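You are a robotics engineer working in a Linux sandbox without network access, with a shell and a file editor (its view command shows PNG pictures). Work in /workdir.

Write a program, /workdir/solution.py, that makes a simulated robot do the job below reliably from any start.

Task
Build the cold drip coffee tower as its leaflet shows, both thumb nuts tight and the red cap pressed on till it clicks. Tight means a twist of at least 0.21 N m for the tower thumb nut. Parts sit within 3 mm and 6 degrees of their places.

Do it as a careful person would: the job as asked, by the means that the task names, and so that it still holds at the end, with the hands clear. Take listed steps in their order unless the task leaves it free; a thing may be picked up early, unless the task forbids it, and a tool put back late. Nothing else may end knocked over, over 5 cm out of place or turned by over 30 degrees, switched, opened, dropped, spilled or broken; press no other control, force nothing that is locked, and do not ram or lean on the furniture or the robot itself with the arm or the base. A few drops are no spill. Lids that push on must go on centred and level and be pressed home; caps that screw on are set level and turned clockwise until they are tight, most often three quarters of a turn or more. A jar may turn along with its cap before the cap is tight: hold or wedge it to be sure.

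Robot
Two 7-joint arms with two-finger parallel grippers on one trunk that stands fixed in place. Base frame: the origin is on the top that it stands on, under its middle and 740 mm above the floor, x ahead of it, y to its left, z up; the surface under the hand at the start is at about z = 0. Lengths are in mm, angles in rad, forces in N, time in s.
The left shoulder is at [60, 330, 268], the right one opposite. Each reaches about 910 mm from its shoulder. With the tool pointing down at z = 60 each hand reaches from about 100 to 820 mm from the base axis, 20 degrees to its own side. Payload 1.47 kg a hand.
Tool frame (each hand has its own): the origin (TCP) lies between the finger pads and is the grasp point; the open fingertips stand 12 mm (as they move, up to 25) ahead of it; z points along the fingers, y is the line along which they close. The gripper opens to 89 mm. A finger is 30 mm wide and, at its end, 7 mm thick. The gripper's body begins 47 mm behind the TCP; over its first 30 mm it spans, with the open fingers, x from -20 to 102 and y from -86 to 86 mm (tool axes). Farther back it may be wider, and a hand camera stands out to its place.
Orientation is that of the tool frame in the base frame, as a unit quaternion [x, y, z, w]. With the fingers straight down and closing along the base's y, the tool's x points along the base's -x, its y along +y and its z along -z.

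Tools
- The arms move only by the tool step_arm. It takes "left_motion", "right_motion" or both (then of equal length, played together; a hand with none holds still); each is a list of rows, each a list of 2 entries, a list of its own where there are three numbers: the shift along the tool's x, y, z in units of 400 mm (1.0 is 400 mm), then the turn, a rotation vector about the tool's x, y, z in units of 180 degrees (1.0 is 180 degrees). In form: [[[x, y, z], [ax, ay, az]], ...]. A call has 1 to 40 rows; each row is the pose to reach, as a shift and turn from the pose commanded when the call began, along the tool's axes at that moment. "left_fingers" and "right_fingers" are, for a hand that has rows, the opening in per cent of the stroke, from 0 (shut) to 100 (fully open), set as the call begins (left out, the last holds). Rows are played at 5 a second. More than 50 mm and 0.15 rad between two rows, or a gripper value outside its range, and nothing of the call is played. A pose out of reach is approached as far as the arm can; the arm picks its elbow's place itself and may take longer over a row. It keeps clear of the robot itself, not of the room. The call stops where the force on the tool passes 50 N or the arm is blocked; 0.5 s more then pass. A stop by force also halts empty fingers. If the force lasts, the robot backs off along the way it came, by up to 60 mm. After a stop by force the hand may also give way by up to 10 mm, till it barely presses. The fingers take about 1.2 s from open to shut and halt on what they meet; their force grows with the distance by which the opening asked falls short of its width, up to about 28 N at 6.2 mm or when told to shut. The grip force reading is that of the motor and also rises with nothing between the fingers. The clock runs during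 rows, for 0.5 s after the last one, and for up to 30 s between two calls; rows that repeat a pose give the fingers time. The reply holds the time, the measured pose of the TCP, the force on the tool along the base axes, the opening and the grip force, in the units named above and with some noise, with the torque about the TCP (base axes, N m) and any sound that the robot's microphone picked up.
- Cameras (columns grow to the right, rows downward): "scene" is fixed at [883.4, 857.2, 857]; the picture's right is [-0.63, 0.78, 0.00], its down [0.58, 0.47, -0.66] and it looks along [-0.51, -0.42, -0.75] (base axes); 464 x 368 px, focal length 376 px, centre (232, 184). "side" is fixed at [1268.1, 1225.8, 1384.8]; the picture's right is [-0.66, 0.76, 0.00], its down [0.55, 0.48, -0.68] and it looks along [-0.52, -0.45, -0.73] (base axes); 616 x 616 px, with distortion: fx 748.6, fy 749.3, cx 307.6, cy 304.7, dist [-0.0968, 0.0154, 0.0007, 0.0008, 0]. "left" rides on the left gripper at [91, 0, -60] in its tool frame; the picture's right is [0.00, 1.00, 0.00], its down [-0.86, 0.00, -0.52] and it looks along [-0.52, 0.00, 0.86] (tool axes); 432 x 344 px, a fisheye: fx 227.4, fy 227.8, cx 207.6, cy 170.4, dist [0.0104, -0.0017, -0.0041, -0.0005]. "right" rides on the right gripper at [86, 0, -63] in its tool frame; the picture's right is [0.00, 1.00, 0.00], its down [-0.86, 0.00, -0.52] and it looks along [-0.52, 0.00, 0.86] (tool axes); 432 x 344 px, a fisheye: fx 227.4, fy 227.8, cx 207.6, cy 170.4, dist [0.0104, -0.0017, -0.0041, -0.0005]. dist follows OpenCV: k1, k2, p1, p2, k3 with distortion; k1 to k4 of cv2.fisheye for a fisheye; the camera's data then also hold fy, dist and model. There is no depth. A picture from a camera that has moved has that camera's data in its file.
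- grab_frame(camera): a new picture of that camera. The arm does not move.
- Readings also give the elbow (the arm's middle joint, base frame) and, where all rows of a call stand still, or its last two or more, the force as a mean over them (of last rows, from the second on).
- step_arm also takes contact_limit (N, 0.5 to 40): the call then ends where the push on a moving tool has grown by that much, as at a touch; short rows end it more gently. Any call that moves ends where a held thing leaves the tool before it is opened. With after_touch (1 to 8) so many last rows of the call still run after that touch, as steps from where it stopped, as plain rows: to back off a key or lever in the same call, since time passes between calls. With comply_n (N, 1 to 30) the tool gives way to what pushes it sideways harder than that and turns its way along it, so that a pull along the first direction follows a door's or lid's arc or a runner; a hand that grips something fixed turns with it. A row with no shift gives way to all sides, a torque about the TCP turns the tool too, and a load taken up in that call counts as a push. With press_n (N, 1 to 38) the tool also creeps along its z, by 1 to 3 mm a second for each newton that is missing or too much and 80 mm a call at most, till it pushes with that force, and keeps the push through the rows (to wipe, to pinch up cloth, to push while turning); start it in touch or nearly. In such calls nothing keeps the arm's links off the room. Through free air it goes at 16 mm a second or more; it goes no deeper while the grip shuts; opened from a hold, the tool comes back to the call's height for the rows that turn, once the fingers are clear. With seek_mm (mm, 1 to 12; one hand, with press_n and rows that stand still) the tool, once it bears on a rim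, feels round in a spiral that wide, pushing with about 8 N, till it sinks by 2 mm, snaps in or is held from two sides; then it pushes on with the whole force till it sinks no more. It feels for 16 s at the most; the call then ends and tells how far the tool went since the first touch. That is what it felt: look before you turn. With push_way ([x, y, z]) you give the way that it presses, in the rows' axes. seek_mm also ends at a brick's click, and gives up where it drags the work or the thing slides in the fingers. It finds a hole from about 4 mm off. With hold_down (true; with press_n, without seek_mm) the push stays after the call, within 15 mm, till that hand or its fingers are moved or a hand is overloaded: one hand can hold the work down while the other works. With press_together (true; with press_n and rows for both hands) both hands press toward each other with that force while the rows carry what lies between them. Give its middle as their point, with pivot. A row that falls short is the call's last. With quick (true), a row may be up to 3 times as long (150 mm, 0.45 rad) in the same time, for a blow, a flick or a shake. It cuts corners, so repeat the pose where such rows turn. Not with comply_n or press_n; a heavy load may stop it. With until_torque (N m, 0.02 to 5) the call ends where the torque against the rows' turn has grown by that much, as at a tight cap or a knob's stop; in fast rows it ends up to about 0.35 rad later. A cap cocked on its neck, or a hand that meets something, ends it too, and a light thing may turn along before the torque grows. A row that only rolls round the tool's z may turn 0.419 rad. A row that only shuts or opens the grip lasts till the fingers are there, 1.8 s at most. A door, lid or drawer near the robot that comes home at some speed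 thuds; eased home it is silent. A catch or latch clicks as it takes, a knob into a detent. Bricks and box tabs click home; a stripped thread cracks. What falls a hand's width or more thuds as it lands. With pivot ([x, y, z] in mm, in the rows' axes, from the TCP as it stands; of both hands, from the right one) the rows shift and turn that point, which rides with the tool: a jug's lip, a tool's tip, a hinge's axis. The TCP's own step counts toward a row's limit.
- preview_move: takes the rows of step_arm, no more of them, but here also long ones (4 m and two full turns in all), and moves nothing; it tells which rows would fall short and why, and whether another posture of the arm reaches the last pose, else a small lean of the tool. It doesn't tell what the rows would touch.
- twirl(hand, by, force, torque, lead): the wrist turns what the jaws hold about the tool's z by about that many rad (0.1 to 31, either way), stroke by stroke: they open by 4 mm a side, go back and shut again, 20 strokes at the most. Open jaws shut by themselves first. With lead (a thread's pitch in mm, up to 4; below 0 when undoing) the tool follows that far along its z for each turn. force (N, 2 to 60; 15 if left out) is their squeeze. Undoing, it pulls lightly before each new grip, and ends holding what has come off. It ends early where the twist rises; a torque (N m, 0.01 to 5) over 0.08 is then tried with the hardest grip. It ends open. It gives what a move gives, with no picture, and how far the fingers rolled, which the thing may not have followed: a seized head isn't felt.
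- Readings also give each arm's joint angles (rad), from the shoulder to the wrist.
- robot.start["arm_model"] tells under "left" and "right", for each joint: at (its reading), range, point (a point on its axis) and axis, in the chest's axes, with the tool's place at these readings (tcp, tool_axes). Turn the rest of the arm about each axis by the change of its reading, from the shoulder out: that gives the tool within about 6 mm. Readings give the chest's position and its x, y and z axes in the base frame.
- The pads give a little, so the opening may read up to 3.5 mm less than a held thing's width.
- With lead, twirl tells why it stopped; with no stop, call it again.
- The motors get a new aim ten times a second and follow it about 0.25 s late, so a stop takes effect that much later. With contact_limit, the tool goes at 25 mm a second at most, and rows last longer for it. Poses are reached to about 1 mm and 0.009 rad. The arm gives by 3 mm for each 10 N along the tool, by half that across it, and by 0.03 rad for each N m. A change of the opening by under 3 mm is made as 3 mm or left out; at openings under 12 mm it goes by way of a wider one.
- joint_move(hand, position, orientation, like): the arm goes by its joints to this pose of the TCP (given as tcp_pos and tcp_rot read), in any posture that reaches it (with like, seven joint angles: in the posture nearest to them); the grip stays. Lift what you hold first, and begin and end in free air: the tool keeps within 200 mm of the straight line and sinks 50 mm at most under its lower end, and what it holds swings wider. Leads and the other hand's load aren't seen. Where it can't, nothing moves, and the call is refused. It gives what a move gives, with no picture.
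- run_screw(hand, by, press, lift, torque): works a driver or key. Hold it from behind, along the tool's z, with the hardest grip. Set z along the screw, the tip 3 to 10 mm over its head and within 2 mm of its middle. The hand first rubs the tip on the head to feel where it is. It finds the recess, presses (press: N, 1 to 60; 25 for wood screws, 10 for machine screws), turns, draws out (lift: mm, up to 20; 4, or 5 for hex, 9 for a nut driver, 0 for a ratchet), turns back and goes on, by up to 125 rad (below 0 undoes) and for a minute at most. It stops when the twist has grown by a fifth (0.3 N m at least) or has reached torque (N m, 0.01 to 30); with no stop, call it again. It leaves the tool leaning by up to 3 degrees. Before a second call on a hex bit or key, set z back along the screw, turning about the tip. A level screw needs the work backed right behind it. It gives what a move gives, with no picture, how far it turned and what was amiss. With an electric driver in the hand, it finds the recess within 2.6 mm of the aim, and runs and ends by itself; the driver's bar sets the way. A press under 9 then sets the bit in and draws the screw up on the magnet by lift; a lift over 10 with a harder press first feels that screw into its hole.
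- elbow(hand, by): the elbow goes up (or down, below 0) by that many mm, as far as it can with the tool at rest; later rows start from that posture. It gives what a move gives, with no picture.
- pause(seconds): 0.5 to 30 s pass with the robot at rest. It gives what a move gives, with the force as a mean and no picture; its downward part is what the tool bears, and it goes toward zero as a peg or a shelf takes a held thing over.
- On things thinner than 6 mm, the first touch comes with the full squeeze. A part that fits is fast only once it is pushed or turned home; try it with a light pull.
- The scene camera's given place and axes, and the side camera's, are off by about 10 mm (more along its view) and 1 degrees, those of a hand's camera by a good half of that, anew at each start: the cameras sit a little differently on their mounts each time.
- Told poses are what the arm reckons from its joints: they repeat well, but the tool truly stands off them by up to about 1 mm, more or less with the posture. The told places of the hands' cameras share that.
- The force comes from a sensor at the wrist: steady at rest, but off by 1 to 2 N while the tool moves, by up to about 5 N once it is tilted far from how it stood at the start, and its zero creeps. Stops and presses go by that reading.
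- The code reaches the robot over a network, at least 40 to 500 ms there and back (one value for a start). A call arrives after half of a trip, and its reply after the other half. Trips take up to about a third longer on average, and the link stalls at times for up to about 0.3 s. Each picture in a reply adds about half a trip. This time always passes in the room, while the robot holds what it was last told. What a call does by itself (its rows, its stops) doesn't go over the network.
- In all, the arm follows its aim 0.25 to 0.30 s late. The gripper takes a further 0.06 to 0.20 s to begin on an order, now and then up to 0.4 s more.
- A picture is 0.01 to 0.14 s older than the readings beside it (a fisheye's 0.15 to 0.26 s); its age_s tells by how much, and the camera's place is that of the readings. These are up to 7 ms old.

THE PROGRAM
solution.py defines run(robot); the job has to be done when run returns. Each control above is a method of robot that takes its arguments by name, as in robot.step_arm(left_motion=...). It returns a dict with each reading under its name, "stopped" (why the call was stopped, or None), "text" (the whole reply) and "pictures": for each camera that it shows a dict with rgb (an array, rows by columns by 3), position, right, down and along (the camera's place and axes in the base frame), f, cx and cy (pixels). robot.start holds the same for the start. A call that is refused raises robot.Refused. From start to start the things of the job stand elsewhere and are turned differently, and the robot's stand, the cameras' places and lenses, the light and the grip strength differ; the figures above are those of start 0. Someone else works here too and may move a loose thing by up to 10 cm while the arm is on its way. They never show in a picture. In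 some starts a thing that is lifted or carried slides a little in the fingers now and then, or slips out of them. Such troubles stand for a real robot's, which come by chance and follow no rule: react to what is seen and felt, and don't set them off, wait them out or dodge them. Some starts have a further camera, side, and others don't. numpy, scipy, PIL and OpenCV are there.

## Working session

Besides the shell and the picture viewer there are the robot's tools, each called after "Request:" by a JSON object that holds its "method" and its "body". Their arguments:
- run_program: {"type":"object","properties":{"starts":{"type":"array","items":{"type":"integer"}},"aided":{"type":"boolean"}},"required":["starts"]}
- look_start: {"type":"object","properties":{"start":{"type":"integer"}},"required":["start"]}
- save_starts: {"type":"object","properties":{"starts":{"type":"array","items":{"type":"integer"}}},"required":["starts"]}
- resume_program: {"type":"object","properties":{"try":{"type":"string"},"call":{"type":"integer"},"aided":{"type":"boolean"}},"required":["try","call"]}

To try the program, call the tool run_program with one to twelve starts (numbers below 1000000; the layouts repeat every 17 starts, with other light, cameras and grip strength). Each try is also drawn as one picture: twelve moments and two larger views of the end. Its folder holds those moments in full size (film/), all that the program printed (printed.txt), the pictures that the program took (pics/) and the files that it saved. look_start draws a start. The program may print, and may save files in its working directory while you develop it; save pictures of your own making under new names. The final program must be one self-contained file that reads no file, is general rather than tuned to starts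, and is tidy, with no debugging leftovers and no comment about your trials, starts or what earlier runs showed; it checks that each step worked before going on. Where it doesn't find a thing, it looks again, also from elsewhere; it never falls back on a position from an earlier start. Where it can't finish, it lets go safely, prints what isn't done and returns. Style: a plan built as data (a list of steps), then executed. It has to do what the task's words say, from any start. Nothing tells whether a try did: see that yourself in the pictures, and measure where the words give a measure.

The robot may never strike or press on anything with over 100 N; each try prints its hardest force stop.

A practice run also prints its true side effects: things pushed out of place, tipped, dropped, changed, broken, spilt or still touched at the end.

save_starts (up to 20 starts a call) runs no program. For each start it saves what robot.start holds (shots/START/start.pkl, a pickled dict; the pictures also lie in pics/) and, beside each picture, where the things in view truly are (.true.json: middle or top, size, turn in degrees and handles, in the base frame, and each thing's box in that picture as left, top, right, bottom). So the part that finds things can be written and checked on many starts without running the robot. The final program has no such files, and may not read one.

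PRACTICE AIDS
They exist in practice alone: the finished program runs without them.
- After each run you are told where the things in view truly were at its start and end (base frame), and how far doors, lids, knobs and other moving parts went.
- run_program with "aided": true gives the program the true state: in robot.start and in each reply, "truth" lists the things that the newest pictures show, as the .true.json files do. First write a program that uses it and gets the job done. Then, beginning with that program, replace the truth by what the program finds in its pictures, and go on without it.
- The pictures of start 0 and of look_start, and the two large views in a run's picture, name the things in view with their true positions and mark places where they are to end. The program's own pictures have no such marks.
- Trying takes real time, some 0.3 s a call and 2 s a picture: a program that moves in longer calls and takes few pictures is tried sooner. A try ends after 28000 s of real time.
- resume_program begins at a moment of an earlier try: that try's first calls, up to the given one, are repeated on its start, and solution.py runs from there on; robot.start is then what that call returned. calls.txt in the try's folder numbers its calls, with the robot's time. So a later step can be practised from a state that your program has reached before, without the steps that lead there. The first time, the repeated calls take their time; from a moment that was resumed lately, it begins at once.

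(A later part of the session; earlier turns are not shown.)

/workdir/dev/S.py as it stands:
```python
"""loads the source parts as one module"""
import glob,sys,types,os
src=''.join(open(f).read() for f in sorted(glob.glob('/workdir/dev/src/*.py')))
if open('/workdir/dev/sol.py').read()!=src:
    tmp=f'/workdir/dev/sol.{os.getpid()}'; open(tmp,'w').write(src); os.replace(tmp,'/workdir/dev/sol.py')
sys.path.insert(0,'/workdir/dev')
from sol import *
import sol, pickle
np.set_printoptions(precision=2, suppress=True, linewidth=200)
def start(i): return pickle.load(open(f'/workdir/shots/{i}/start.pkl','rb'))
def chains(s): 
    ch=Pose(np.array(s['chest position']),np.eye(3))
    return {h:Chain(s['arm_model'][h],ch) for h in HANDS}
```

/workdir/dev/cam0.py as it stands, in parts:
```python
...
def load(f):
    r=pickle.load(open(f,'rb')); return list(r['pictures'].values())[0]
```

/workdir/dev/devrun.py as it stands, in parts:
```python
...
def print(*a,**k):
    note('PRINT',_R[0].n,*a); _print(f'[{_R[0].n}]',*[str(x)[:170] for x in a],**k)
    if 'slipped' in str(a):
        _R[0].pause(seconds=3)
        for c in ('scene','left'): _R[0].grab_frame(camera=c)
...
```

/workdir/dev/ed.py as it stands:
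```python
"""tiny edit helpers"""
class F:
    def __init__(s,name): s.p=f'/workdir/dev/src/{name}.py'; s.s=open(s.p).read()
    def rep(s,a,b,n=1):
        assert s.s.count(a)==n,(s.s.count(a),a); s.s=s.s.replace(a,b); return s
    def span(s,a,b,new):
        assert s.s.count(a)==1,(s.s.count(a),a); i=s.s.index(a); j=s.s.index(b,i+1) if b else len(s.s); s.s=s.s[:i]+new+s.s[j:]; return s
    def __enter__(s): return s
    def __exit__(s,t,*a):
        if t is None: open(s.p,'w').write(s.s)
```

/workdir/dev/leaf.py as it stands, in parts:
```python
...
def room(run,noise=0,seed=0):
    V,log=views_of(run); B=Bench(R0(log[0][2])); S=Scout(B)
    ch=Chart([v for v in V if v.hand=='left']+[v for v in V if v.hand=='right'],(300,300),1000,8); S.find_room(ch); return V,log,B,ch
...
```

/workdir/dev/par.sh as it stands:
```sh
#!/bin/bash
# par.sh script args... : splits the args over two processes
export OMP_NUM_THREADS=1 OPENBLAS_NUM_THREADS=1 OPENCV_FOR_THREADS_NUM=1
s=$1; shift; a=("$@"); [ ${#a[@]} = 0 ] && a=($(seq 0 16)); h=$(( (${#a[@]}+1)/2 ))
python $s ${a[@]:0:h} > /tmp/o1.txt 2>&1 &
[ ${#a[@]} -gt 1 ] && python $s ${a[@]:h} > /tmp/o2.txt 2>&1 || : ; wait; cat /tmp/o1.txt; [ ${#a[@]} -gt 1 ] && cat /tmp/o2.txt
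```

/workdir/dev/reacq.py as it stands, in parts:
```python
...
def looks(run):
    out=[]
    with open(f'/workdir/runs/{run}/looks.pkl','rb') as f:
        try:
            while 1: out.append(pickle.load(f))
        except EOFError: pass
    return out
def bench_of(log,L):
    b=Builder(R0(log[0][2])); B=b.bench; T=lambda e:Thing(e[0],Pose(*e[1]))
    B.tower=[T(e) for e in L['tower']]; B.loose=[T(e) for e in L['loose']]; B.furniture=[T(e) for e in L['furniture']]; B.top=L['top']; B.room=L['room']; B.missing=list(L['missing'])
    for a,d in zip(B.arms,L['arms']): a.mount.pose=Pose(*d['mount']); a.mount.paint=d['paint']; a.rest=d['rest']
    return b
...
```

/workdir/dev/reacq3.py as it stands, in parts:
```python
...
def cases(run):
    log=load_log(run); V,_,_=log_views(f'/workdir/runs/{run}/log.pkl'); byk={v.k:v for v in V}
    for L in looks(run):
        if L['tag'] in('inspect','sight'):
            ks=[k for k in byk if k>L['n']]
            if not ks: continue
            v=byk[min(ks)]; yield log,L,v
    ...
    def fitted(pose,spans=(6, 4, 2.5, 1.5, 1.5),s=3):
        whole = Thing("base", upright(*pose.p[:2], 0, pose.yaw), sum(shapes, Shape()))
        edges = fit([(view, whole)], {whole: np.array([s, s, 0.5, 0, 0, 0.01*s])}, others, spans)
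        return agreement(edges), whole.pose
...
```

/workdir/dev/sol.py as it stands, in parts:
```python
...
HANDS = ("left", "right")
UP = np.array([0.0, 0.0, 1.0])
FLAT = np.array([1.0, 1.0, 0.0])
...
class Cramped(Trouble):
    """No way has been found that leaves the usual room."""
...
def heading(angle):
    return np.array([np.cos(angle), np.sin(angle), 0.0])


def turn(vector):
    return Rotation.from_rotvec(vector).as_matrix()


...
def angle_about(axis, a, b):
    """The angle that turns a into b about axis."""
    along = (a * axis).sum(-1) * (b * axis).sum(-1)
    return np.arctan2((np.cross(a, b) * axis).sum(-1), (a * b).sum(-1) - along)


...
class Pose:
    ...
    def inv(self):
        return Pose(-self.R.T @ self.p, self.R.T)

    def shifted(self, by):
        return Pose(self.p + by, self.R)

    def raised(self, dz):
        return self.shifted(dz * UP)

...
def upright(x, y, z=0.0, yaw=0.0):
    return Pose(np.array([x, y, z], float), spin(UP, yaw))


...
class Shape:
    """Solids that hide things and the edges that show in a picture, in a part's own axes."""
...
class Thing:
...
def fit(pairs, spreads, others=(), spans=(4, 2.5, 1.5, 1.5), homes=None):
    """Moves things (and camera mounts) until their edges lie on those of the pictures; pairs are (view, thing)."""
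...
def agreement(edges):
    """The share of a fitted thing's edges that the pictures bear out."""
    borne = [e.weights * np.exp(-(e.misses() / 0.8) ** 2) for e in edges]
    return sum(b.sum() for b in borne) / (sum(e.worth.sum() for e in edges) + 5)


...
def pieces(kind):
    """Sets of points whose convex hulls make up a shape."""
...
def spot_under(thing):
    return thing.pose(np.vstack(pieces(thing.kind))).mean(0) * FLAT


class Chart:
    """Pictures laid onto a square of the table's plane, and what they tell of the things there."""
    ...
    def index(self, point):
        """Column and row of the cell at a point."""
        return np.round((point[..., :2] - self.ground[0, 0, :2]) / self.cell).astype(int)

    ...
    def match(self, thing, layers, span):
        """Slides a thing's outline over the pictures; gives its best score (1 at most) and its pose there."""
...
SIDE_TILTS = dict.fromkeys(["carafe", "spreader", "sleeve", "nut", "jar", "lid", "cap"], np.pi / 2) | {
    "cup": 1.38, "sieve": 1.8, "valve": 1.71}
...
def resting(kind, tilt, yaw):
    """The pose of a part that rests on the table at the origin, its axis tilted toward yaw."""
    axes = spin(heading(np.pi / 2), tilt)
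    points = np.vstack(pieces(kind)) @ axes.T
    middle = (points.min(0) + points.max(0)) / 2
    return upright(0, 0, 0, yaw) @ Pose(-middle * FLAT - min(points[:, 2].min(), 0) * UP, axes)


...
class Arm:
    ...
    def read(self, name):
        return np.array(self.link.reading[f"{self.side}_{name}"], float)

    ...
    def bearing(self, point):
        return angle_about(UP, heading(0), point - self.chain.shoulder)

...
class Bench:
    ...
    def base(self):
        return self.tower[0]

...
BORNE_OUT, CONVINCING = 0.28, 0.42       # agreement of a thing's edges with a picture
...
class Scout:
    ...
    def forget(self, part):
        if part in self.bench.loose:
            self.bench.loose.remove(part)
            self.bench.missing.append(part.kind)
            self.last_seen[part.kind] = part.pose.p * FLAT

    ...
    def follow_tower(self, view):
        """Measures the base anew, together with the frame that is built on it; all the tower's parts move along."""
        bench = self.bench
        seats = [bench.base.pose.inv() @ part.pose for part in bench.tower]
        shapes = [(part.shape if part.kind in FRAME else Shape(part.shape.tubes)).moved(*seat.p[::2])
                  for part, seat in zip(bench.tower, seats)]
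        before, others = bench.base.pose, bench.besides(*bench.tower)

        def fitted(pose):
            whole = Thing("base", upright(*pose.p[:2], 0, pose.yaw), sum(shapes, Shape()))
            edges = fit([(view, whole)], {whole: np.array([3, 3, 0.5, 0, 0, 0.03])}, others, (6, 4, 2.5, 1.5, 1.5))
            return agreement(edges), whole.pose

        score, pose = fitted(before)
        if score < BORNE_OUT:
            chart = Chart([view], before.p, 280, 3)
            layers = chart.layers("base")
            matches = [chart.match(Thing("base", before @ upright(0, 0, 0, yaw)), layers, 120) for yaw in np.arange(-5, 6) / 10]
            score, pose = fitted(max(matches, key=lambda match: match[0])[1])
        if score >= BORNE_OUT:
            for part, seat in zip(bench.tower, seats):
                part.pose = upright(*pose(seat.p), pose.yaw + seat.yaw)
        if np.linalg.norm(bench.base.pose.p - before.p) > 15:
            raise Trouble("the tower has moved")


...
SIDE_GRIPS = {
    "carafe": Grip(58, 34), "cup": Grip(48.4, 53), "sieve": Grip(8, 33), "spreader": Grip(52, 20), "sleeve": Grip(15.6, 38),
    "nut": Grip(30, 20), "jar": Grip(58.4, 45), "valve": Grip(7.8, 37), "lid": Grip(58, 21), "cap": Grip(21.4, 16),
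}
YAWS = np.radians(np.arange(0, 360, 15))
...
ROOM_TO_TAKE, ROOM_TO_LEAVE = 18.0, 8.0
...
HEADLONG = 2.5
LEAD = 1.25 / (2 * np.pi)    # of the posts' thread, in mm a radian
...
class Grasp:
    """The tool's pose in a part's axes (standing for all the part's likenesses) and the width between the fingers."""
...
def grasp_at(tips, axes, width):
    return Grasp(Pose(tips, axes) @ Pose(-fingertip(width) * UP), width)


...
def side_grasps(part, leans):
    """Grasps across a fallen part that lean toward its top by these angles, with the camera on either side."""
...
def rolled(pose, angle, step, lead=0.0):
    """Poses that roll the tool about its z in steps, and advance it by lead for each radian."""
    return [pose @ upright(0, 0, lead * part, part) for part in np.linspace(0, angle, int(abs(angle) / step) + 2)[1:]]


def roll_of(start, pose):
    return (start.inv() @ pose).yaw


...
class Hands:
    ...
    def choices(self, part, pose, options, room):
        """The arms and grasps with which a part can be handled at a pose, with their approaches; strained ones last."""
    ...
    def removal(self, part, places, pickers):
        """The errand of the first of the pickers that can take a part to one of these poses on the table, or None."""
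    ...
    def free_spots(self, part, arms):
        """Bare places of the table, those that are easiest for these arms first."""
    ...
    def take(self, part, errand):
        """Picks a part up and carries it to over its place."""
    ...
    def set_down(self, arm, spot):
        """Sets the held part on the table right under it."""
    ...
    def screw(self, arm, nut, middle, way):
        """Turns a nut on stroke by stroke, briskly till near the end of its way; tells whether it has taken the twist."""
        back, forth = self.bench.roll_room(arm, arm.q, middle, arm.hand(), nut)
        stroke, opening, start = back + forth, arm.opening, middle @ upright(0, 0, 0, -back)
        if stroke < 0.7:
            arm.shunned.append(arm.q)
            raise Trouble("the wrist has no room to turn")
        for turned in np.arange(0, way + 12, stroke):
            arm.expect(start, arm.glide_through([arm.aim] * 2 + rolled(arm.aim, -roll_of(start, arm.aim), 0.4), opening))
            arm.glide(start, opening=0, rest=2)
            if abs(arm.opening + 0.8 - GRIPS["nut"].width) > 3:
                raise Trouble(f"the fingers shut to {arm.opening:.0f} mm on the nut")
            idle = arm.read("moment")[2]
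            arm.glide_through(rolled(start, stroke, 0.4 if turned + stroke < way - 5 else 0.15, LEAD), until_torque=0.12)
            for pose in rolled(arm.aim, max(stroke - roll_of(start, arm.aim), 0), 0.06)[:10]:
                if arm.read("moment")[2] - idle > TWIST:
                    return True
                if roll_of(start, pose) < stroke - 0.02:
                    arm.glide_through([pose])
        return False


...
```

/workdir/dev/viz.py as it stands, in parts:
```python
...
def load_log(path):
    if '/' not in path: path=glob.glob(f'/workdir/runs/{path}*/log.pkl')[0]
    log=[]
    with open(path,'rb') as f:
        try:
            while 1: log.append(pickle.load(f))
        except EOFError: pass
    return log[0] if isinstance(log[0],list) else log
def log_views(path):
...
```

```bash
cd /workdir/dev; PYTHONPATH=. python - <<'EOF'
from ed import F
with F('60_scout') as f:
    f.span('''        def fitted(pose):''','''        if score >= BORNE_OUT:''','''        def fitted(pose, stray=3, spans=(6, 4, 2.5, 1.5, 1.5)):
            whole = Thing("base", upright(*pose.p[:2], 0, pose.yaw), sum(shapes, Shape()))
            edges = fit([(view, whole)], {whole: np.array([stray, stray, 0.5, 0, 0, stray / 100])}, others, spans)
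            return agreement(edges), whole.pose

        def guesses():
            chart = Chart([view], before.p, 280, 3)
            layers = chart.layers("base")
            matches = [chart.match(Thing("base", before @ upright(0, 0, 0, yaw)), layers, 120) for yaw in np.arange(-5, 6) / 10]
            return [before, max(matches, key=lambda match: match[0])[1]] + [before.shifted(by) for by in rings(16, 32, 48)]

        score, pose = fitted(before)
        for guess in guesses() if score < CONVINCING else []:
            score, pose = max((score, pose), fitted(fitted(guess, 10, (14, 10, 6, 4))[1]), key=lambda each: each[0])
            if score > CONVINCING:
                break
''')
with F('00_head') as f:
    f.rep('''def turn(vector):''','''def rings(*radii):
    """Level offsets in rings, about as far apart as the first ring's radius."""
    return [radius * heading(angle) for radius in radii
            for angle in np.linspace(0, 2 * np.pi, round(6 * radius / radii[0]), endpoint=False)]


def turn(vector):''')
with F('70_build') as f:
    f.rep('''        """Turns a nut on stroke by stroke, briskly till near the end of its way; tells whether it has taken the twist."""''',
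          '''        """Turns a nut on stroke by stroke, slowly so that the tool keeps on its axis; tells whether it took the twist."""''')
    f.rep('for turned in np.arange(0, way + 12, stroke):','for _ in np.arange(0, way + 12, stroke):')
    f.rep('rolled(arm.aim, -roll_of(start, arm.aim), 0.4), opening))','rolled(arm.aim, -roll_of(start, arm.aim), 0.3), opening))')
    f.rep('rolled(start, stroke, 0.4 if turned + stroke < way - 5 else 0.15, LEAD)','rolled(start, stroke, 0.15, LEAD)')
EOF
python reacq.py 2>&1 | cut -c1-250; cat > reacq4.py <<'EOF'
from reacq import *
import time
R=np.random.default_rng(0)
def cases(run):
    log=load_log(run); V,_,_=log_views(f'/workdir/runs/{run}/log.pkl'); byk={v.k:v for v in V}
    for L in looks(run):
        if L['tag'] in('inspect','sight'):
            ks=[k for k in byk if k>L['n']]
            if ks: yield log,L,byk[min(ks)]
for run in sys.argv[1:]:
  for i,(log,L,view) in enumerate(cases(run)):
    if i%2==0: continue
    out=[]
    for dist in (0,8,14,25,45,80):
        b=bench_of(log,L); bench=b.bench; a=HANDS.index(view.hand); view.mount=bench.arms[a].mount; d=L['arms'][a]
        if d['load'] is not None: bench.loose[d['load']].pose=view.pose@Pose(*d['hold'])
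        if dist:
            before=upright(*(true.p+dist*heading(R.uniform(0,7)))[:2],0,true.yaw+R.uniform(-1,1)*min(dist/150,0.3)); M=before@bench.base.pose.inv()
            for t in bench.tower: t.pose=M@t.pose
        t=time.process_time()
        try: b.scout.follow_tower(view)
        except Trouble: pass
        if not dist: true=bench.base.pose
        out.append(f'{dist}: {np.linalg.norm(bench.base.pose.p-true.p):.1f} {time.process_time()-t:.1f}s')
    print(len(bench.tower),' | '.join(out),flush=True)
EOF
./par.sh reacq4.py 050_start332 025_start153
```

```text
324  0.55 -> [274.34 402.54   0.23] 8.82234387032592
396  0.13  0.11  0.10  0.21  0.25  0.07  0.11  0.09  0.11  0.09  0.11  0.09  0.11  0.48  0.49  the tower has moved -> [260.08 392.     0.13] 13.67367424963729
401  0.10  0.09  0.10  0.20  0.24  0.08  0.10  0.08  0.10  0.10  0.11  0.10  0.10  0.47  0.48  the tower has moved -> [259.92 391.78   0.1 ] 13.671705630108514
437  0.10  0.09  0.11  0.21  0.24  0.07  0.10  0.09  0.10  0.09  0.11  0.10  0.11  0.47  0.49  the tower has moved -> [260.02 391.79   0.21] 13.722479260012504
1 0: 0.0 0.1s | 8: 0.0 0.4s | 14: 0.0 0.5s | 25: 0.0 0.5s | 45: 0.0 0.5s | 80: 0.0 0.5s
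2 0: 0.0 0.1s | 8: 0.0 0.1s | 14: 0.0 0.3s | 25: 0.0 0.3s | 45: 0.0 0.4s | 80: 0.0 0.4s
2 0: 0.0 0.1s | 8: 0.0 0.4s | 14: 0.0 0.4s | 25: 0.0 0.4s | 45: 0.0 0.4s | 80: 0.0 0.4s
3 0: 0.0 0.1s | 8: 0.0 0.4s | 14: 0.0 0.5s | 25: 0.0 0.5s | 45: 0.0 0.5s | 80: 0.0 0.5s
4 0: 0.0 0.1s | 8: 0.0 0.4s | 14: 0.0 0.3s | 25: 0.0 0.5s | 45: 0.0 0.5s | 80: 0.0 0.5s
4 0: 0.0 0.1s | 8: 0.0 0.4s | 14: 0.0 0.4s | 25: 0.0 0.5s | 45: 0.0 0.5s | 80: 0.0 0.5s
5 0: 0.0 0.1s | 8: 0.0 0.4s | 14: 0.0 0.5s | 25: 0.0 0.5s | 45: 0.0 0.5s | 80: 0.0 0.5s
6 0: 0.0 0.1s | 8: 0.1 0.1s | 14: 0.0 0.4s | 25: 0.0 0.4s | 45: 0.0 0.4s | 80: 0.0 0.4s
6 0: 0.0 0.1s | 8: 0.0 0.3s | 14: 0.0 0.3s | 25: 0.0 0.5s | 45: 0.0 0.5s | 80: 0.0 0.4s
7 0: 0.0 0.1s | 8: 0.1 0.1s | 14: 0.0 0.3s | 25: 0.0 0.4s | 45: 0.0 0.4s | 80: 0.0 0.4s
8 0: 0.0 0.1s | 8: 0.0 0.3s | 14: 0.0 0.8s | 25: 0.0 1.3s | 45: 45.0 5.0s | 80: 80.0 5.0s
8 0: 0.0 0.1s | 8: 0.0 0.4s | 14: 0.0 0.4s | 25: 0.0 0.5s | 45: 0.0 0.5s | 80: 0.0 0.5s
9 0: 0.0 0.1s | 8: 0.0 0.3s | 14: 0.0 0.5s | 25: 0.0 0.5s | 45: 0.0 4.0s | 80: 0.0 0.5s
10 0: 0.0 0.1s | 8: 0.0 0.4s | 14: 0.0 0.5s | 25: 0.0 0.5s | 45: 0.0 0.5s | 80: 80.0 4.8s
10 0: 0.0 0.1s | 8: 0.1 0.1s | 14: 0.0 0.4s | 25: 0.0 0.6s | 45: 0.0 0.6s | 80: 0.0 0.6s
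10 0: 0.0 0.1s | 8: 0.1 0.1s | 14: 0.0 0.4s | 25: 0.0 0.6s | 45: 0.0 0.6s | 80: 0.0 0.6s
11 0: 0.0 0.1s | 8: 1.4 0.1s | 14: 0.0 0.4s | 25: 0.0 0.6s | 45: 0.0 0.6s | 80: 0.0 0.6s
11 0: 0.0 0.1s | 8: 0.0 0.4s | 14: 0.0 0.4s | 25: 0.0 0.6s | 45: 0.0 0.6s | 80: 0.0 0.5s
12 0: 0.0 0.1s | 8: 0.0 0.4s | 14: 0.0 0.4s | 25: 0.0 0.5s | 45: 0.0 0.5s | 80: 0.0 0.6s
12 0: 0.0 0.1s | 8: 0.0 0.4s | 14: 0.0 0.6s | 25: 0.0 0.6s | 45: 0.0 0.6s | 80: 0.0 0.5s
13 0: 0.0 0.1s | 8: 0.1 0.1s | 14: 0.0 0.6s | 25: 0.0 0.5s | 45: 0.0 0.5s | 80: 0.0 0.6s
14 0: 0.0 0.1s | 8: 0.4 0.1s | 14: 0.0 0.4s | 25: 0.0 0.5s | 45: 0.0 0.6s | 80: 0.0 0.5s
14 0: 0.0 0.1s | 8: 0.0 0.4s | 14: 0.0 0.4s | 25: 0.0 0.6s | 45: 0.0 0.6s | 80: 0.0 0.6s
1 0: 0.0 0.1s | 8: 0.0 0.1s | 14: 0.0 0.3s | 25: 0.0 0.4s | 45: 0.0 0.4s | 80: 0.0 0.4s
2 0: 0.0 0.1s | 8: 0.1 0.1s | 14: 0.0 0.3s | 25: 0.0 0.4s | 45: 0.0 0.4s | 80: 0.0 0.4s
2 0: 0.0 0.1s | 8: 0.0 0.4s | 14: 0.0 0.4s | 25: 0.0 0.5s | 45: 0.0 0.5s | 80: 0.0 0.5s
3 0: 0.0 0.1s | 8: 0.2 0.1s | 14: 0.0 0.3s | 25: 0.0 0.5s | 45: 0.0 0.5s | 80: 0.0 0.5s
4 0: 0.0 0.1s | 8: 0.1 0.1s | 14: 0.0 0.4s | 25: 0.0 0.5s | 45: 0.0 0.5s | 80: 0.0 0.5s
4 0: 0.0 0.1s | 8: 0.0 0.4s | 14: 0.0 0.5s | 25: 0.0 0.6s | 45: 0.0 0.5s | 80: 0.0 0.5s
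5 0: 0.0 0.1s | 8: 0.0 0.4s | 14: 0.0 1.1s | 25: 0.0 1.4s | 45: 0.0 5.6s | 80: 80.0 4.9s
6 0: 0.0 0.1s | 8: 0.1 0.1s | 14: 0.0 0.6s | 25: 0.0 0.6s | 45: 0.0 0.5s | 80: 0.0 0.5s
```

```bash
cd /workdir/runs/049_start333; cat printed.txt; ls pics/*.png | wc -l; python - <<'EOF'
import glob,json,numpy as np,re
calls=[l.split() for l in open('calls.txt')]
G=[c for c in calls if c[3]=='grab_frame']
P=sorted(glob.glob('pics/*.json'),key=lambda p:int(re.findall(r'\d+',p)[0]))
P=[p for p in P if not p.startswith('pics/000')]
print(len(G),len(P))
for k,(g,p) in enumerate(zip(G,P)):
    if 78<k<175:
        d=json.load(open(p)); print(k,g[0],g[1],p[5:-5],np.round(d['position']).astype(int),end=' | ')
EOF
```

```text
set the nut on the other post: the nut slipped out of the fingers
set the nut on the other post: no arm can stand the nut up
set the nut on the other post: the nut does not stay upright
set the nut on the other post: the nut does not stay upright
set the nut on the other post: the nut does not stay upright
set the nut on the other post: the nut does not stay upright
set the nut on the other post: the nut does not stay upright
set the nut on the other post: the nut slipped out of the fingers
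The tower is built.
397
393 393
79 414 776.7 465_left [278  69 362] | 80 417 780.7 468_left [272  69 203] | 81 421 786.9 472_left [420  50 203] | 82 424 792.1 475_left [364 187 203] | 83 433 808.6 485_left [260  78 207] | 84 435 811.2 487_left [259  78 136] | 85 438 816.8 490_left [259  78  92] | 86 444 831.8 496_left [340 193 110] | 87 452 846.7 504_left [365 177 362] | 88 455 851.9 508_left [418  38 363] | 89 458 857.0 511_left [271  62 362] | 90 461 861.1 514_left [268  67 203] | 91 465 867.3 518_left [415  44 203] | 92 468 872.4 521_left [361 184 203] | 93 471 877.7 524_left [338 193 207] | 94 473 880.3 526_left [338 193 135] | 95 476 885.8 529_left [338 192  92] | 96 480 890.5 533_left [341 193 110] | 97 487 904.2 541_left [365 178 362] | 98 490 909.3 544_left [418  38 362] | 99 493 914.4 547_left [270  62 363] | 100 496 918.4 550_left [264  67 202] | 101 500 924.5 554_left [412  43 202] | 102 503 929.6 557_left [358 183 202] | 103 506 935.0 560_left [337 193 207] | 104 508 937.6 562_left [337 193 135] | 105 511 943.2 565_left [337 193  92] | 106 515 947.9 570_left [341 193 110] | 107 522 961.6 577_left [364 178 362] | 108 525 966.7 580_left [418  38 362] | 109 528 971.8 583_left [271  62 363] | 110 531 975.8 586_left [271  66 203] | 111 535 982.0 590_left [418  44 203] | 112 538 987.0 593_left [364 184 202] | 113 541 992.3 596_left [342 194 207] | 114 543 994.9 598_left [342 194 135] | 115 546 1000.6 602_left [343 194  92] | 116 550 1005.2 606_left [341 193 110] | 117 557 1019.1 613_left [365 178 363] | 118 560 1024.2 616_left [418  38 362] | 119 563 1029.4 619_left [270  62 363] | 120 566 1033.4 622_left [275  69 203] | 121 570 1039.5 626_left [423  49 203] | 122 573 1044.7 629_left [366 187 203] | 123 576 1053.0 633_left [364  22 208] | 124 578 1055.6 635_left [364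  22 136] | 125 581 1061.2 638_left [364  22  93] | 126 585 1067.2 642_left [412  51 110] | 127 593 1083.7 650_left [276  63 363] | 128 596 1088.8 653_left [424  42 362] | 129 599 1093.9 656_left [369 180 363] | 130 602 1097.8 659_left [366 186 203] | 131 605 1103.0 662_left [421  48 203] | 132 609 1109.1 667_left [273  69 202] | 133 613 1117.5 671_left [413  52 207] | 134 615 1120.1 673_left [411  51 135] | 135 618 1125.8 676_left [412  51  92] | 136 622 1130.5 680_left [412  51 111] | 137 630 1147.0 688_left [369 180 363] | 138 633 1152.1 691_left [423  41 362] | 139 636 1157.2 694_left [276  64 363] | 140 639 1161.2 697_left [270  67 202] | 141 643 1167.4 701_left [418  44 203] | 142 646 1172.5 705_left [363 183 203] | 143 649 1179.9 708_left [410  49 207] | 144 651 1182.5 710_left [410  48 135] | 145 654 1188.1 713_left [410  48  92] | 146 658 1192.8 717_left [412  51 110] | 147 666 1209.1 725_left [276  64 362] | 148 669 1214.2 728_left [423  41 362] | 149 672 1219.3 731_left [369 180 363] | 150 675 1223.4 734_left [360 180 203] | 151 679 1231.9 739_left [266  65 203] | 152 683 1240.3 743_left [408  47 208] | 153 685 1242.9 745_left [408  45 135] | 154 688 1248.6 748_left [409  46  92] | 155 692 1253.5 752_left [412  51 110] | 156 700 1269.9 760_left [368 181 363] | 157 703 1275.0 763_left [424  42 363] | 158 706 1280.2 766_left [276  63 363] | 159 709 1284.2 769_left [270  67 203] | 160 713 1290.5 773_left [417  44 203] | 161 716 1295.7 777_left [363 183 203] | 162 719 1303.3 780_left [413  53 207] | 163 721 1306.0 782_left [413  52 135] | 164 724 1311.6 785_left [413  52  92] | 165 728 1316.3 789_left [412  51 110] | 166 736 1332.7 797_left [368 180 362] | 167 739 1337.8 800_left [424  42 363] | 168 742 1342.9 803_left [276  63 363] | 169 745 1346.9 806_left [270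  66 203] | 170 749 1353.0 810_left [417  44 203] | 171 752 1358.1 813_left [363 183 203] | 172 755 1365.8 817_left [411  51 207] | 173 757 1368.4 819_left [412  51 135] | 174 760 1373.8 822_left [412  51  92] | 
```

```bash
cd /workdir/runs/049_start333; python - <<'EOF'
import cv2,numpy as np
names=[472,475,487,490,496,518,521,526,529,533,560,565,570,635,638,642,673,676,680,710]
ims=[]
for n in names:
    i=cv2.imread(f'pics/{n}_left.png')[70:290,100:320]; i=cv2.resize(i,(330,330),interpolation=cv2.INTER_CUBIC); cv2.putText(i,str(n),(4,16),0,.6,(0,255,255),2); ims.append(i)
cv2.imwrite('/tmp/m.png',np.vstack([np.hstack(ims[k:k+5]) for k in range(0,20,5)]))
EOF
```

```text
(no output)
```

View /tmp/m.png

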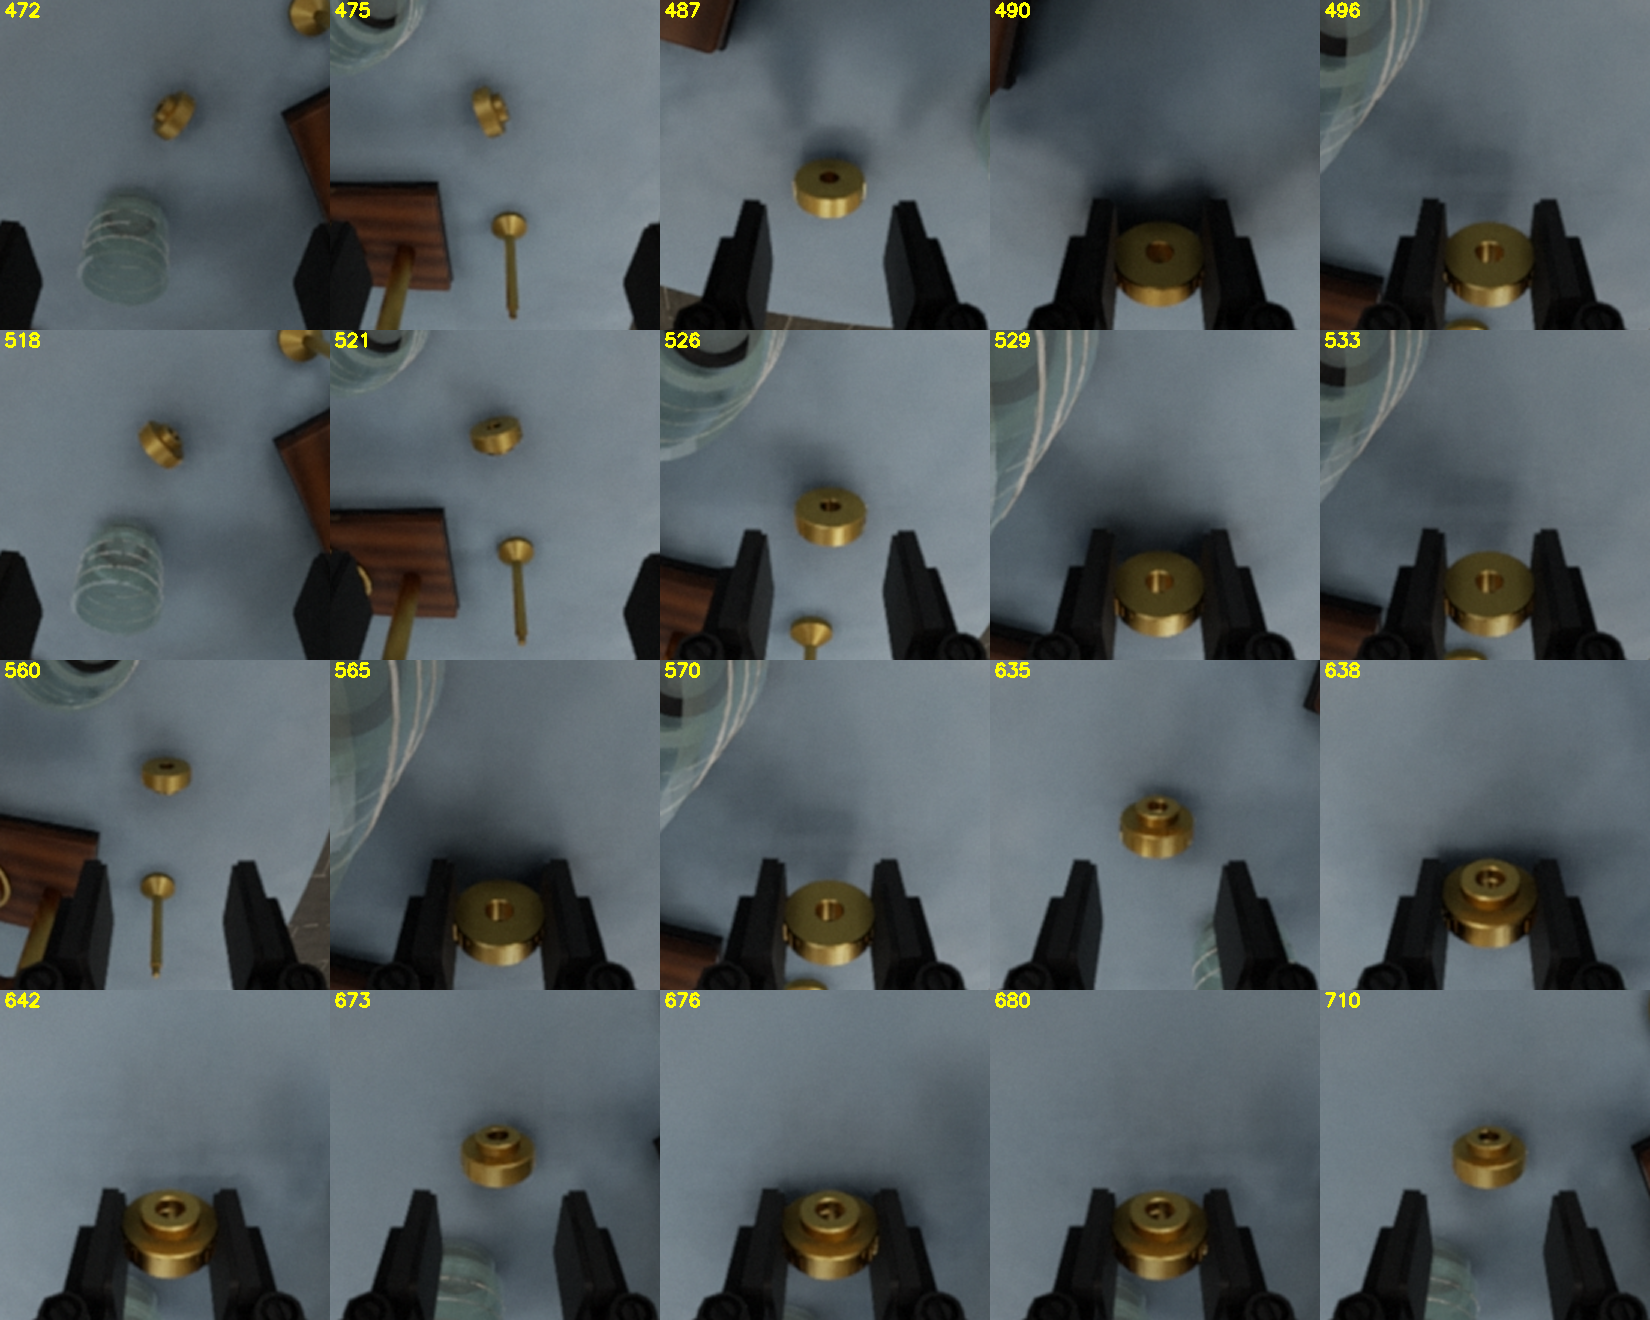

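```bash
cd /workdir/dev; grep -l "stand_up" *.py; cat fake.py | head -90; for f in $(grep -l "stand_up" *.py | grep -v sol.py | grep -i fake); do echo "## $f"; cat $f; done
```

```text
fake2.py
sol.py
"""kinematic stand-in for the robot: checks planning on the recorded layouts"""
from S import *
import time
class Refused(Exception): pass
class Fake:
    Refused=Refused
    def __init__(s,i):
        s.start=start(i); s.ch=chains(s.start); s.q={h:np.array(s.start[h+'_joint angles']) for h in HANDS}; s.open={h:88.8 for h in HANDS}; s.t=0; s.worst=(99,''); s.jm=0; s.n=0; s.tight=False
    def reply(s,stopped=None,text=''):
        r={'stopped':stopped,'text':text,'time_s':s.t}; s.n+=1
        for h in HANDS:
            p=s.ch[h].pose(s.q[h]); r|={h+'_tcp_pos':p.p,h+'_tcp_rot':Rotation.from_matrix(p.R).as_quat(),h+'_joint angles':s.q[h],h+'_opening':s.open[h],h+'_contact_force':np.zeros(3),h+'_gripper_force':0,h+'_moment':np.zeros(3)}
        return r
    def step_arm(s,**k):
        h=[h for h in HANDS if h+'_motion' in k][0]; p0=s.ch[h].pose(s.q[h]); rows=k[h+'_motion']; assert len(rows)<=40; assert np.linalg.norm(np.diff([[0,0,0]]+[r[0] for r in rows],axis=0),axis=1).max()*400<50
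        Q=s.ch[h].follow(s.q[h],[p0@Pose(400*np.array(a),turn(np.pi*np.array(b))) for a,b in rows]); s.t+=.2*len(rows)+.8
        if len(Q)<len(rows) or s.ch[h].slack(Q).min()<-.06:
            a,b=rows[-1]; Q,_=s.ch[h].solve(p0@Pose(400*np.array(a),turn(np.pi*np.array(b)))); s.odd=getattr(s,'odd',0)+1
            if not len(Q): return s.reply('out of reach')
            Q=Q[[np.argmin(np.abs(Q-s.q[h]).sum(1))]]
        s.q[h]=Q[-1]
        if h+'_fingers' in k: s.open[h]=max(k[h+'_fingers']*.888,s.width if k[h+'_fingers']==0 else 0)
        if 'until_torque' in k: s.strokes+=1; s.tight=s.strokes>3
        r=s.reply(); r['heard']='snap'*(s.open[h]==0); r[h+'_moment']=np.array([0,0,.3*(s.tight and 'until_torque' in k)]); return r
    def joint_move(s,hand,like,**k):
        like=np.array(like)
        if abs(like[1])<.05:
            d=(like[0]-s.q[hand][0])*(1-abs(like[1])/.05); q,ok=s.ch[hand].pursue((like+[-d,0,d,0,0,0,0])[None],*vars(s.ch[hand].pose(like)).values()); like=q[0]
        s.q[hand]=like; s.jm+=1; s.t+=2; return s.reply()
    def pause(s,seconds): s.t+=seconds; return s.reply()
    def twirl(s,**k): s.t+=150; return s.reply('the twist at the wrist rose')
def world(i,seed=None):
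    d=pickle.load(open(f'/workdir/dev/lay/{i}.pkl','rb')); T=[Thing(k,upright(*p[:2],0,y)) for k,p,y in d['things']]
    return d['table'],Thing('leaflet',upright(*d['leaflet'][0][:2],0,d['leaflet'][1])),T
def simulate(i,seed=None,verbose=False):
    F=Fake(i); b=Builder(F); B=b.bench; (cx,cy,w,h,a),leaf,T=world(i); notes=[]
    for arm in B.arms[::-1]:
        arm.look=lambda:None; assert len(b.scout.look_round(arm,SURVEY_SPOTS[arm.side],420,4))==4; arm.rest=arm.q
    B.top=block(cx,cy,0,0,half=(w,h),yaw=a); B.room=[block(*upright(cx,cy,0,a)([0,h+1000-WALL_TRIM,0])[:2],0,2000,half=(3000,1000),yaw=a)]; B.furniture=[leaf]
    B.tower=[t for t in T if t.kind=='base']; B.loose=[t for t in T if t.kind!='base']
    if seed is not None:
        R=np.random.default_rng(seed)
        for t in B.tower+B.loose:
            for _ in range(200):
                old=t.pose; t.pose=upright(*(old.p[:2]+R.normal(size=2)*(20 if t.kind=='base' else 40)),0,R.uniform(-3.2,3.2)); bl=thing_balls(t); P=np.column_stack([t.pose(bl[:,:3]),bl[:,3]])
                if gaps([P],[x for u in B.things if u is not t for x in thing_blocks(u)])[0]>22 and (B.floor_space(P[:,:3]*[1,1,0])-P[:,3]).min()>(25 if t.kind!='base' else 40): break
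                t.pose=old
    for arm in B.arms[::-1]: B.park(arm)
    B.missing=[]
    H=b.hands; sol.fit=lambda *a,**k:[]; b.scout.measure=lambda *a:None; H.confirm=lambda *a:None; b.scout.follow_tower=lambda v:1; H.sight_load=lambda *a:1
    b.inspect=lambda arm,part,lows=0:(1,part.pose if part.kind!='nut' or not F.tight else upright(*part.pose.p[:2],196))
    H.lower=lambda arm,goal,level:(arm.move(goal),0)[1]
    take=H.take; carry=H.carry
    def tk(part,e): F.width=e.grasp.width; g=e.grasp.tool; notes.append(f"{'f'*int(e.above[5]<0)}{e.arm.side[0].upper()}{'' if abs(g.R[2,0])<.01 else f'{g.R[2,0]:+.1f}'}"); return take(part,e)
    def cr(arm,*a):
        n=F.jm; carry(arm,*a)
        if F.jm>n: notes[-1]+=f's{F.jm-n}'
        if arm.q[5]<0: notes[-1]+='f'
    sc=H.screw; H.screw=lambda arm,nut,middle,way:(notes.append(f'{arm.side[0]}{sum(B.roll_room(arm,arm.q,middle,arm.hand(),nut)):.1f}'),sc(arm,nut,middle,way))[1]
    H.take=tk; H.carry=cr; out=[]; t0=time.time()
    for st in PLAN:
        notes.clear(); F.width=30*(st.action=='tighten'); F.strokes=0; F.tight=False
        try: getattr(b,st.action)(st); out.append(st.kind[:3]+':'+'>'.join(notes) if notes else st.action[:3])
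        except Trouble as e:
            out.append(f'[[{st}: {e}]]')
            for arm in B.arms: arm.load=None; F.q[arm.side]=arm.rest; B.link.call('pause',seconds=0); arm.aim=arm.tool
            if st.action=='set':
                p=[p for p in B.loose if p.kind==st.kind][0]; B.loose.remove(p); p.pose=H.place_of(st); B.tower.append(p)
    print(i,seed,B.base.pose.p[:2].round(),' '.join(out),f'| sim {F.t:.0f}s {F.n} calls odd {getattr(F,"odd",0)} cpu {time.time()-t0:.0f}s',flush=True)
if __name__=='__main__':
    for a in sys.argv[1:]:
        a=int(a); simulate(a%17,a if a>16 else None)
## fake2.py
"""feasibility of standing fallen parts up"""
from fake import *
def setup(i):
    F=Fake(i); b=Builder(F); B=b.bench; (cx,cy,w,h,a),leaf,T=world(i)
    B.top=block(cx,cy,0,0,half=(w,h),yaw=a); B.room=[block(*upright(cx,cy,0,a)([0,h+1000-WALL_TRIM,0])[:2],0,2000,half=(3000,1000),yaw=a)]; B.furniture=[leaf]
    B.tower=[t for t in T if t.kind=='base']; B.loose=[t for t in T if t.kind!='base']; B.missing=[]
    for arm in B.arms[::-1]: B.park(arm)
    H=b.hands; b.scout.measure=lambda *a:None; H.confirm=lambda *a:None; H.sight_load=lambda *a:1
    for arm in B.arms: arm.look=lambda:None
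    return F,b,B,H
def trial(seed):
    R=np.random.default_rng(seed); F,b,B,H=setup(seed%17); kinds=['sieve','valve','sleeve','cup','cap','jar','carafe','sleeve','valve','-nut','-lid','-spreader','-cap']
    kind=kinds[seed%13]; inv=kind[0]=='-'; kind=kind.strip('-')
    for st in PLAN:
        if st.kind==kind: break
        if st.action=='set':
            p=[p for p in B.loose if p.kind==st.kind][0]; B.loose.remove(p); p.pose=H.place_of(st); B.tower.append(p)
    t=[p for p in B.loose if p.kind==kind][0]; old=t.pose
    for _ in range(300):
        t.pose=upright(*(old.p[:2]+R.uniform()*(B.base.pose.p-old.p)[:2]+R.normal(size=2)*50))@resting(kind,np.pi if inv else SIDE_TILTS[kind],R.uniform(-3.2,3.2)); bl=thing_balls(t); P=np.column_stack([t.pose(bl[:,:3]),bl[:,3]])
        if gaps([P],[x for u in B.things if u is not t for x in thing_blocks(u)])[0]>8 and (B.floor_space(P[:,:3]*FLAT)-P[:,3]).min()>10: break
    notes=[f'{seed} {kind} {t.pose.p[:2].round()} gap {gaps([P],[x for u in B.things if u is not t for x in thing_blocks(u)])[0]:.0f}']; take=H.take; t0=time.time(); got=[]
    def tk(part,e):
        F.width=e.grasp.width; got.append(e); j=F.jm; take(part,e)
        notes.append(f"{e.arm.side[0]} {np.degrees(np.arcsin((e.origin@e.grasp.tool).R[2,0])):.0f}>{np.degrees(np.arcsin((e.place@e.grasp.tool).R[2,0])):.0f} tilt{np.degrees(e.place.tilt):.0f} lift{e.place(np.vstack(pieces(kind)))[:,2].min():.0f} jm{F.jm-j}")
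    H.take=tk; b.scout.forget=lambda p:None
    try:
        for _ in range(4):
            H.stand_up(t); e=got[-1]; t.pose=e.place.raised(-e.place(np.vstack(pieces(kind)))[:,2].min())
            if t.pose.tilt<.1: break
    except Trouble as e: notes.append(f'[[{e}]]')
    print(*notes,f'cpu {time.time()-t0:.0f}',sep=' | ',flush=True)
if __name__=='__main__':
    for a in sys.argv[1:]: trial(int(a))
```

```bash
cd /workdir/dev; sed -i "s/kinds=\['sieve','valve','sleeve','cup','cap','jar','carafe','sleeve','valve','-nut','-lid','-spreader','-cap'\]/kinds=['sieve','valve','sleeve','cup','cap','jar','carafe','nut','nut','-nut','-lid','-spreader','-cap']/; s/    except Trouble as e: notes.append(f'\[\[{e}\]\]')/        else: notes.append('[[LOOP]]')\n    except Trouble as e: notes.append(f'[[{e}]]')/" fake2.py; time ./par.sh fake2.py $(seq 0 119) > /tmp/before.txt; grep -c . /tmp/before.txt; grep -c LOOP /tmp/before.txt; grep -c "no arm" /tmp/before.txt; grep "\[\[" /tmp/before.txt | cut -c1-200
```

```text
120
2
7
4 cap [261. 392.] gap 25 | [[no arm can stand the cap up]] | cpu 0
8 nut [172. 345.] gap 49 | [[no arm can stand the nut up]] | cpu 0
76 spreader [446. 165.] gap 60 | l 57>-33 tilt90 lift-0 jm8 | l -0>-0 tilt90 lift-0 jm4 | l -0>-0 tilt90 lift-0 jm1 | l -0>-0 tilt90 lift-0 jm1 | [[LOOP]] | cpu 3
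82 cap [226. 373.] gap 21 | [[no arm can stand the cap up]] | cpu 0
86 nut [260. 336.] gap 11 | [[no arm can stand the nut up]] | cpu 0
93 sleeve [210. 184.] gap 12 | [[no arm can stand the sleeve up]] | cpu 0
104 sieve [169. 356.] gap 15 | [[no arm can stand the sieve up]] | cpu 0
107 cup [  72. -126.] gap 60 | [[no arm can stand the cup up]] | cpu 0
108 cap [302. 504.] gap 40 | l 0>0 tilt90 lift0 jm6 | l 0>0 tilt90 lift0 jm7 | l 0>0 tilt90 lift0 jm1 | l 0>0 tilt90 lift0 jm1 | [[LOOP]] | cpu 2
real	1m37.985s
user	3m11.608s
sys	0m2.701s
```

```bash
cd /workdir/dev; PYTHONPATH=. python - <<'EOF'
from ed import F
with F('70_build') as f:
    f.span('def side_grasps(part, leans):','    found = []','''def side_grasps(kind, pose, leans):
    """Grasps across a fallen part that lean toward its top by these angles, with the camera on either side."""
    grip = SIDE_GRIPS[kind]
    point = pose(grip.height * UP) if pose.tilt < HEADLONG else pose.p * FLAT + 7 * UP
    toward = angle_about(UP, heading(np.pi / 2), pose.R[:, 1])
''')
    f.rep('Grasp(part.pose.inv() @ grasp_at(corner','Grasp(pose.inv() @ grasp_at(corner')
    f.rep('''    def free_spots(self, part, arms):
        """Bare places of the table, those that are easiest for these arms first."""''','''    def free_spots(self, part, arms, count=12):
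        """Bare places of the table, those that are easiest for these arms first."""''')
    f.rep('order[room[order] > 20][:12]','order[room[order] > 20][:count]')
    f.span('    def stand_up(self, part):','    def take(self','''    def side_pickers(self, part, pose, leans):
        return list(itertools.islice(self.choices(part, pose, side_grasps(part.kind, pose, leans), ROOM_TO_TAKE), 6))

    def righting(self, part, pose):
        """An errand that gives a fallen part at a pose a quarter turn toward upright, or None."""
        tilt = SIDE_TILTS[part.kind] * (pose.tilt > HEADLONG)
        pickers = self.side_pickers(part, pose, (0.8, 1.0, 0.6))
        spots = self.free_spots(part, [pickers[0][0]], 6) if pickers else []
        errands = (self.removal(part, [spot @ resting(part.kind, tilt, yaw) for yaw in YAWS], pickers) for spot in spots)
        return next(filter(None, errands), None)

    def relaying(self, part):
        """An errand that lays a fallen part down, as it is, at another place where it can be righted; or None."""
        tilt = np.pi if part.pose.tilt > HEADLONG else SIDE_TILTS[part.kind]
        pickers = self.side_pickers(part, part.pose, (0, 0.35, -0.35, 0.7, -0.7))
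        spots = self.free_spots(part, [pickers[0][0]], 30) if pickers else []
        for spot, skew in itertools.product(spots, (0, 0.7, -0.7, 1.5, -1.5, np.pi)):
            place = spot @ resting(part.kind, tilt, pickers[0][0].bearing(spot.p) + np.pi + skew)
            errand = np.linalg.norm(spot.p - spot_under(part)) > 30 and self.removal(part, [place], pickers)
            if errand and self.righting(part, place):
                return errand
        return None

    def stand_up(self, part):
        """Brings a fallen part one step nearer to standing upright, and leaves it to be found anew."""
        errand = self.righting(part, part.pose) or self.relaying(part)
        if not errand:
            raise Cramped(f"no arm can stand the {part.kind} up")
        self.take(part, errand)
        self.set_down(errand.arm, errand.place)
        self.scout.forget(part)

''')
EOF
python - <<'EOF'
s=open('fake2.py').read()
s=s.replace("            H.stand_up(t); e=got[-1]","            try: H.stand_up(t)\n            except Cramped: B.cramped=True; notes.append('cramped'); H.stand_up(t)\n            e=got[-1]")
s=s.replace("t.pose=e.place.raised(-e.place(np.vstack(pieces(kind)))[:,2].min())","t.pose=e.place.raised(-e.place(np.vstack(pieces(kind)))[:,2].min()).shifted(R.normal(size=3)*2*FLAT)")
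open('fake2.py','w').write(s)
EOF
time ./par.sh fake2.py $(seq 0 239) > /tmp/after.txt; grep -c . /tmp/after.txt; grep -c LOOP /tmp/after.txt; grep -c "no arm" /tmp/after.txt; grep -E "\[\[|cramped|cpu [0-9][0-9]" /tmp/after.txt | cut -c1-200; awk -F'|' '{print NF-2}' /tmp/after.txt | sort | uniq -c
```

```text
240
0
10
4 cap [261. 392.] gap 25 | cramped | [[no arm can stand the cap up]] | cpu 0
8 nut [172. 345.] gap 49 | cramped | [[no arm can stand the nut up]] | cpu 0
82 cap [226. 373.] gap 21 | cramped | [[no arm can stand the cap up]] | cpu 0
86 nut [260. 336.] gap 11 | cramped | [[no arm can stand the nut up]] | cpu 0
93 sleeve [210. 184.] gap 12 | cramped | r 46>-44 tilt0 lift1 jm5 | cpu 2
104 sieve [169. 356.] gap 15 | cramped | [[no arm can stand the sieve up]] | cpu 0
123 carafe [243. 435.] gap 19 | l 0>0 tilt90 lift0 jm7 | l -34>56 tilt0 lift0 jm16 | cpu 12
136 carafe [497. 171.] gap 10 | cramped | [[no arm can stand the carafe up]] | cpu 0
147 cap [399. 335.] gap 12 | cramped | [[no arm can stand the cap up]] | cpu 0
176 nut [156. 305.] gap 44 | cramped | [[no arm can stand the nut up]] | cpu 0
192 lid [158. 213.] gap 42 | r 57>-33 tilt90 lift0 jm7 | l -0>-0 tilt90 lift0 jm7 | r -46>44 tilt0 lift1 jm14 | cpu 12
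216 nut [334. 330.] gap 13 | cramped | [[no arm can stand the nut up]] | cpu 0
223 sleeve [214. 244.] gap 25 | cramped | [[no arm can stand the sleeve up]] | cpu 0
    112 1
    114 2
     14 3
real	4m13.252s
user	7m59.941s
sys	0m6.499s
```

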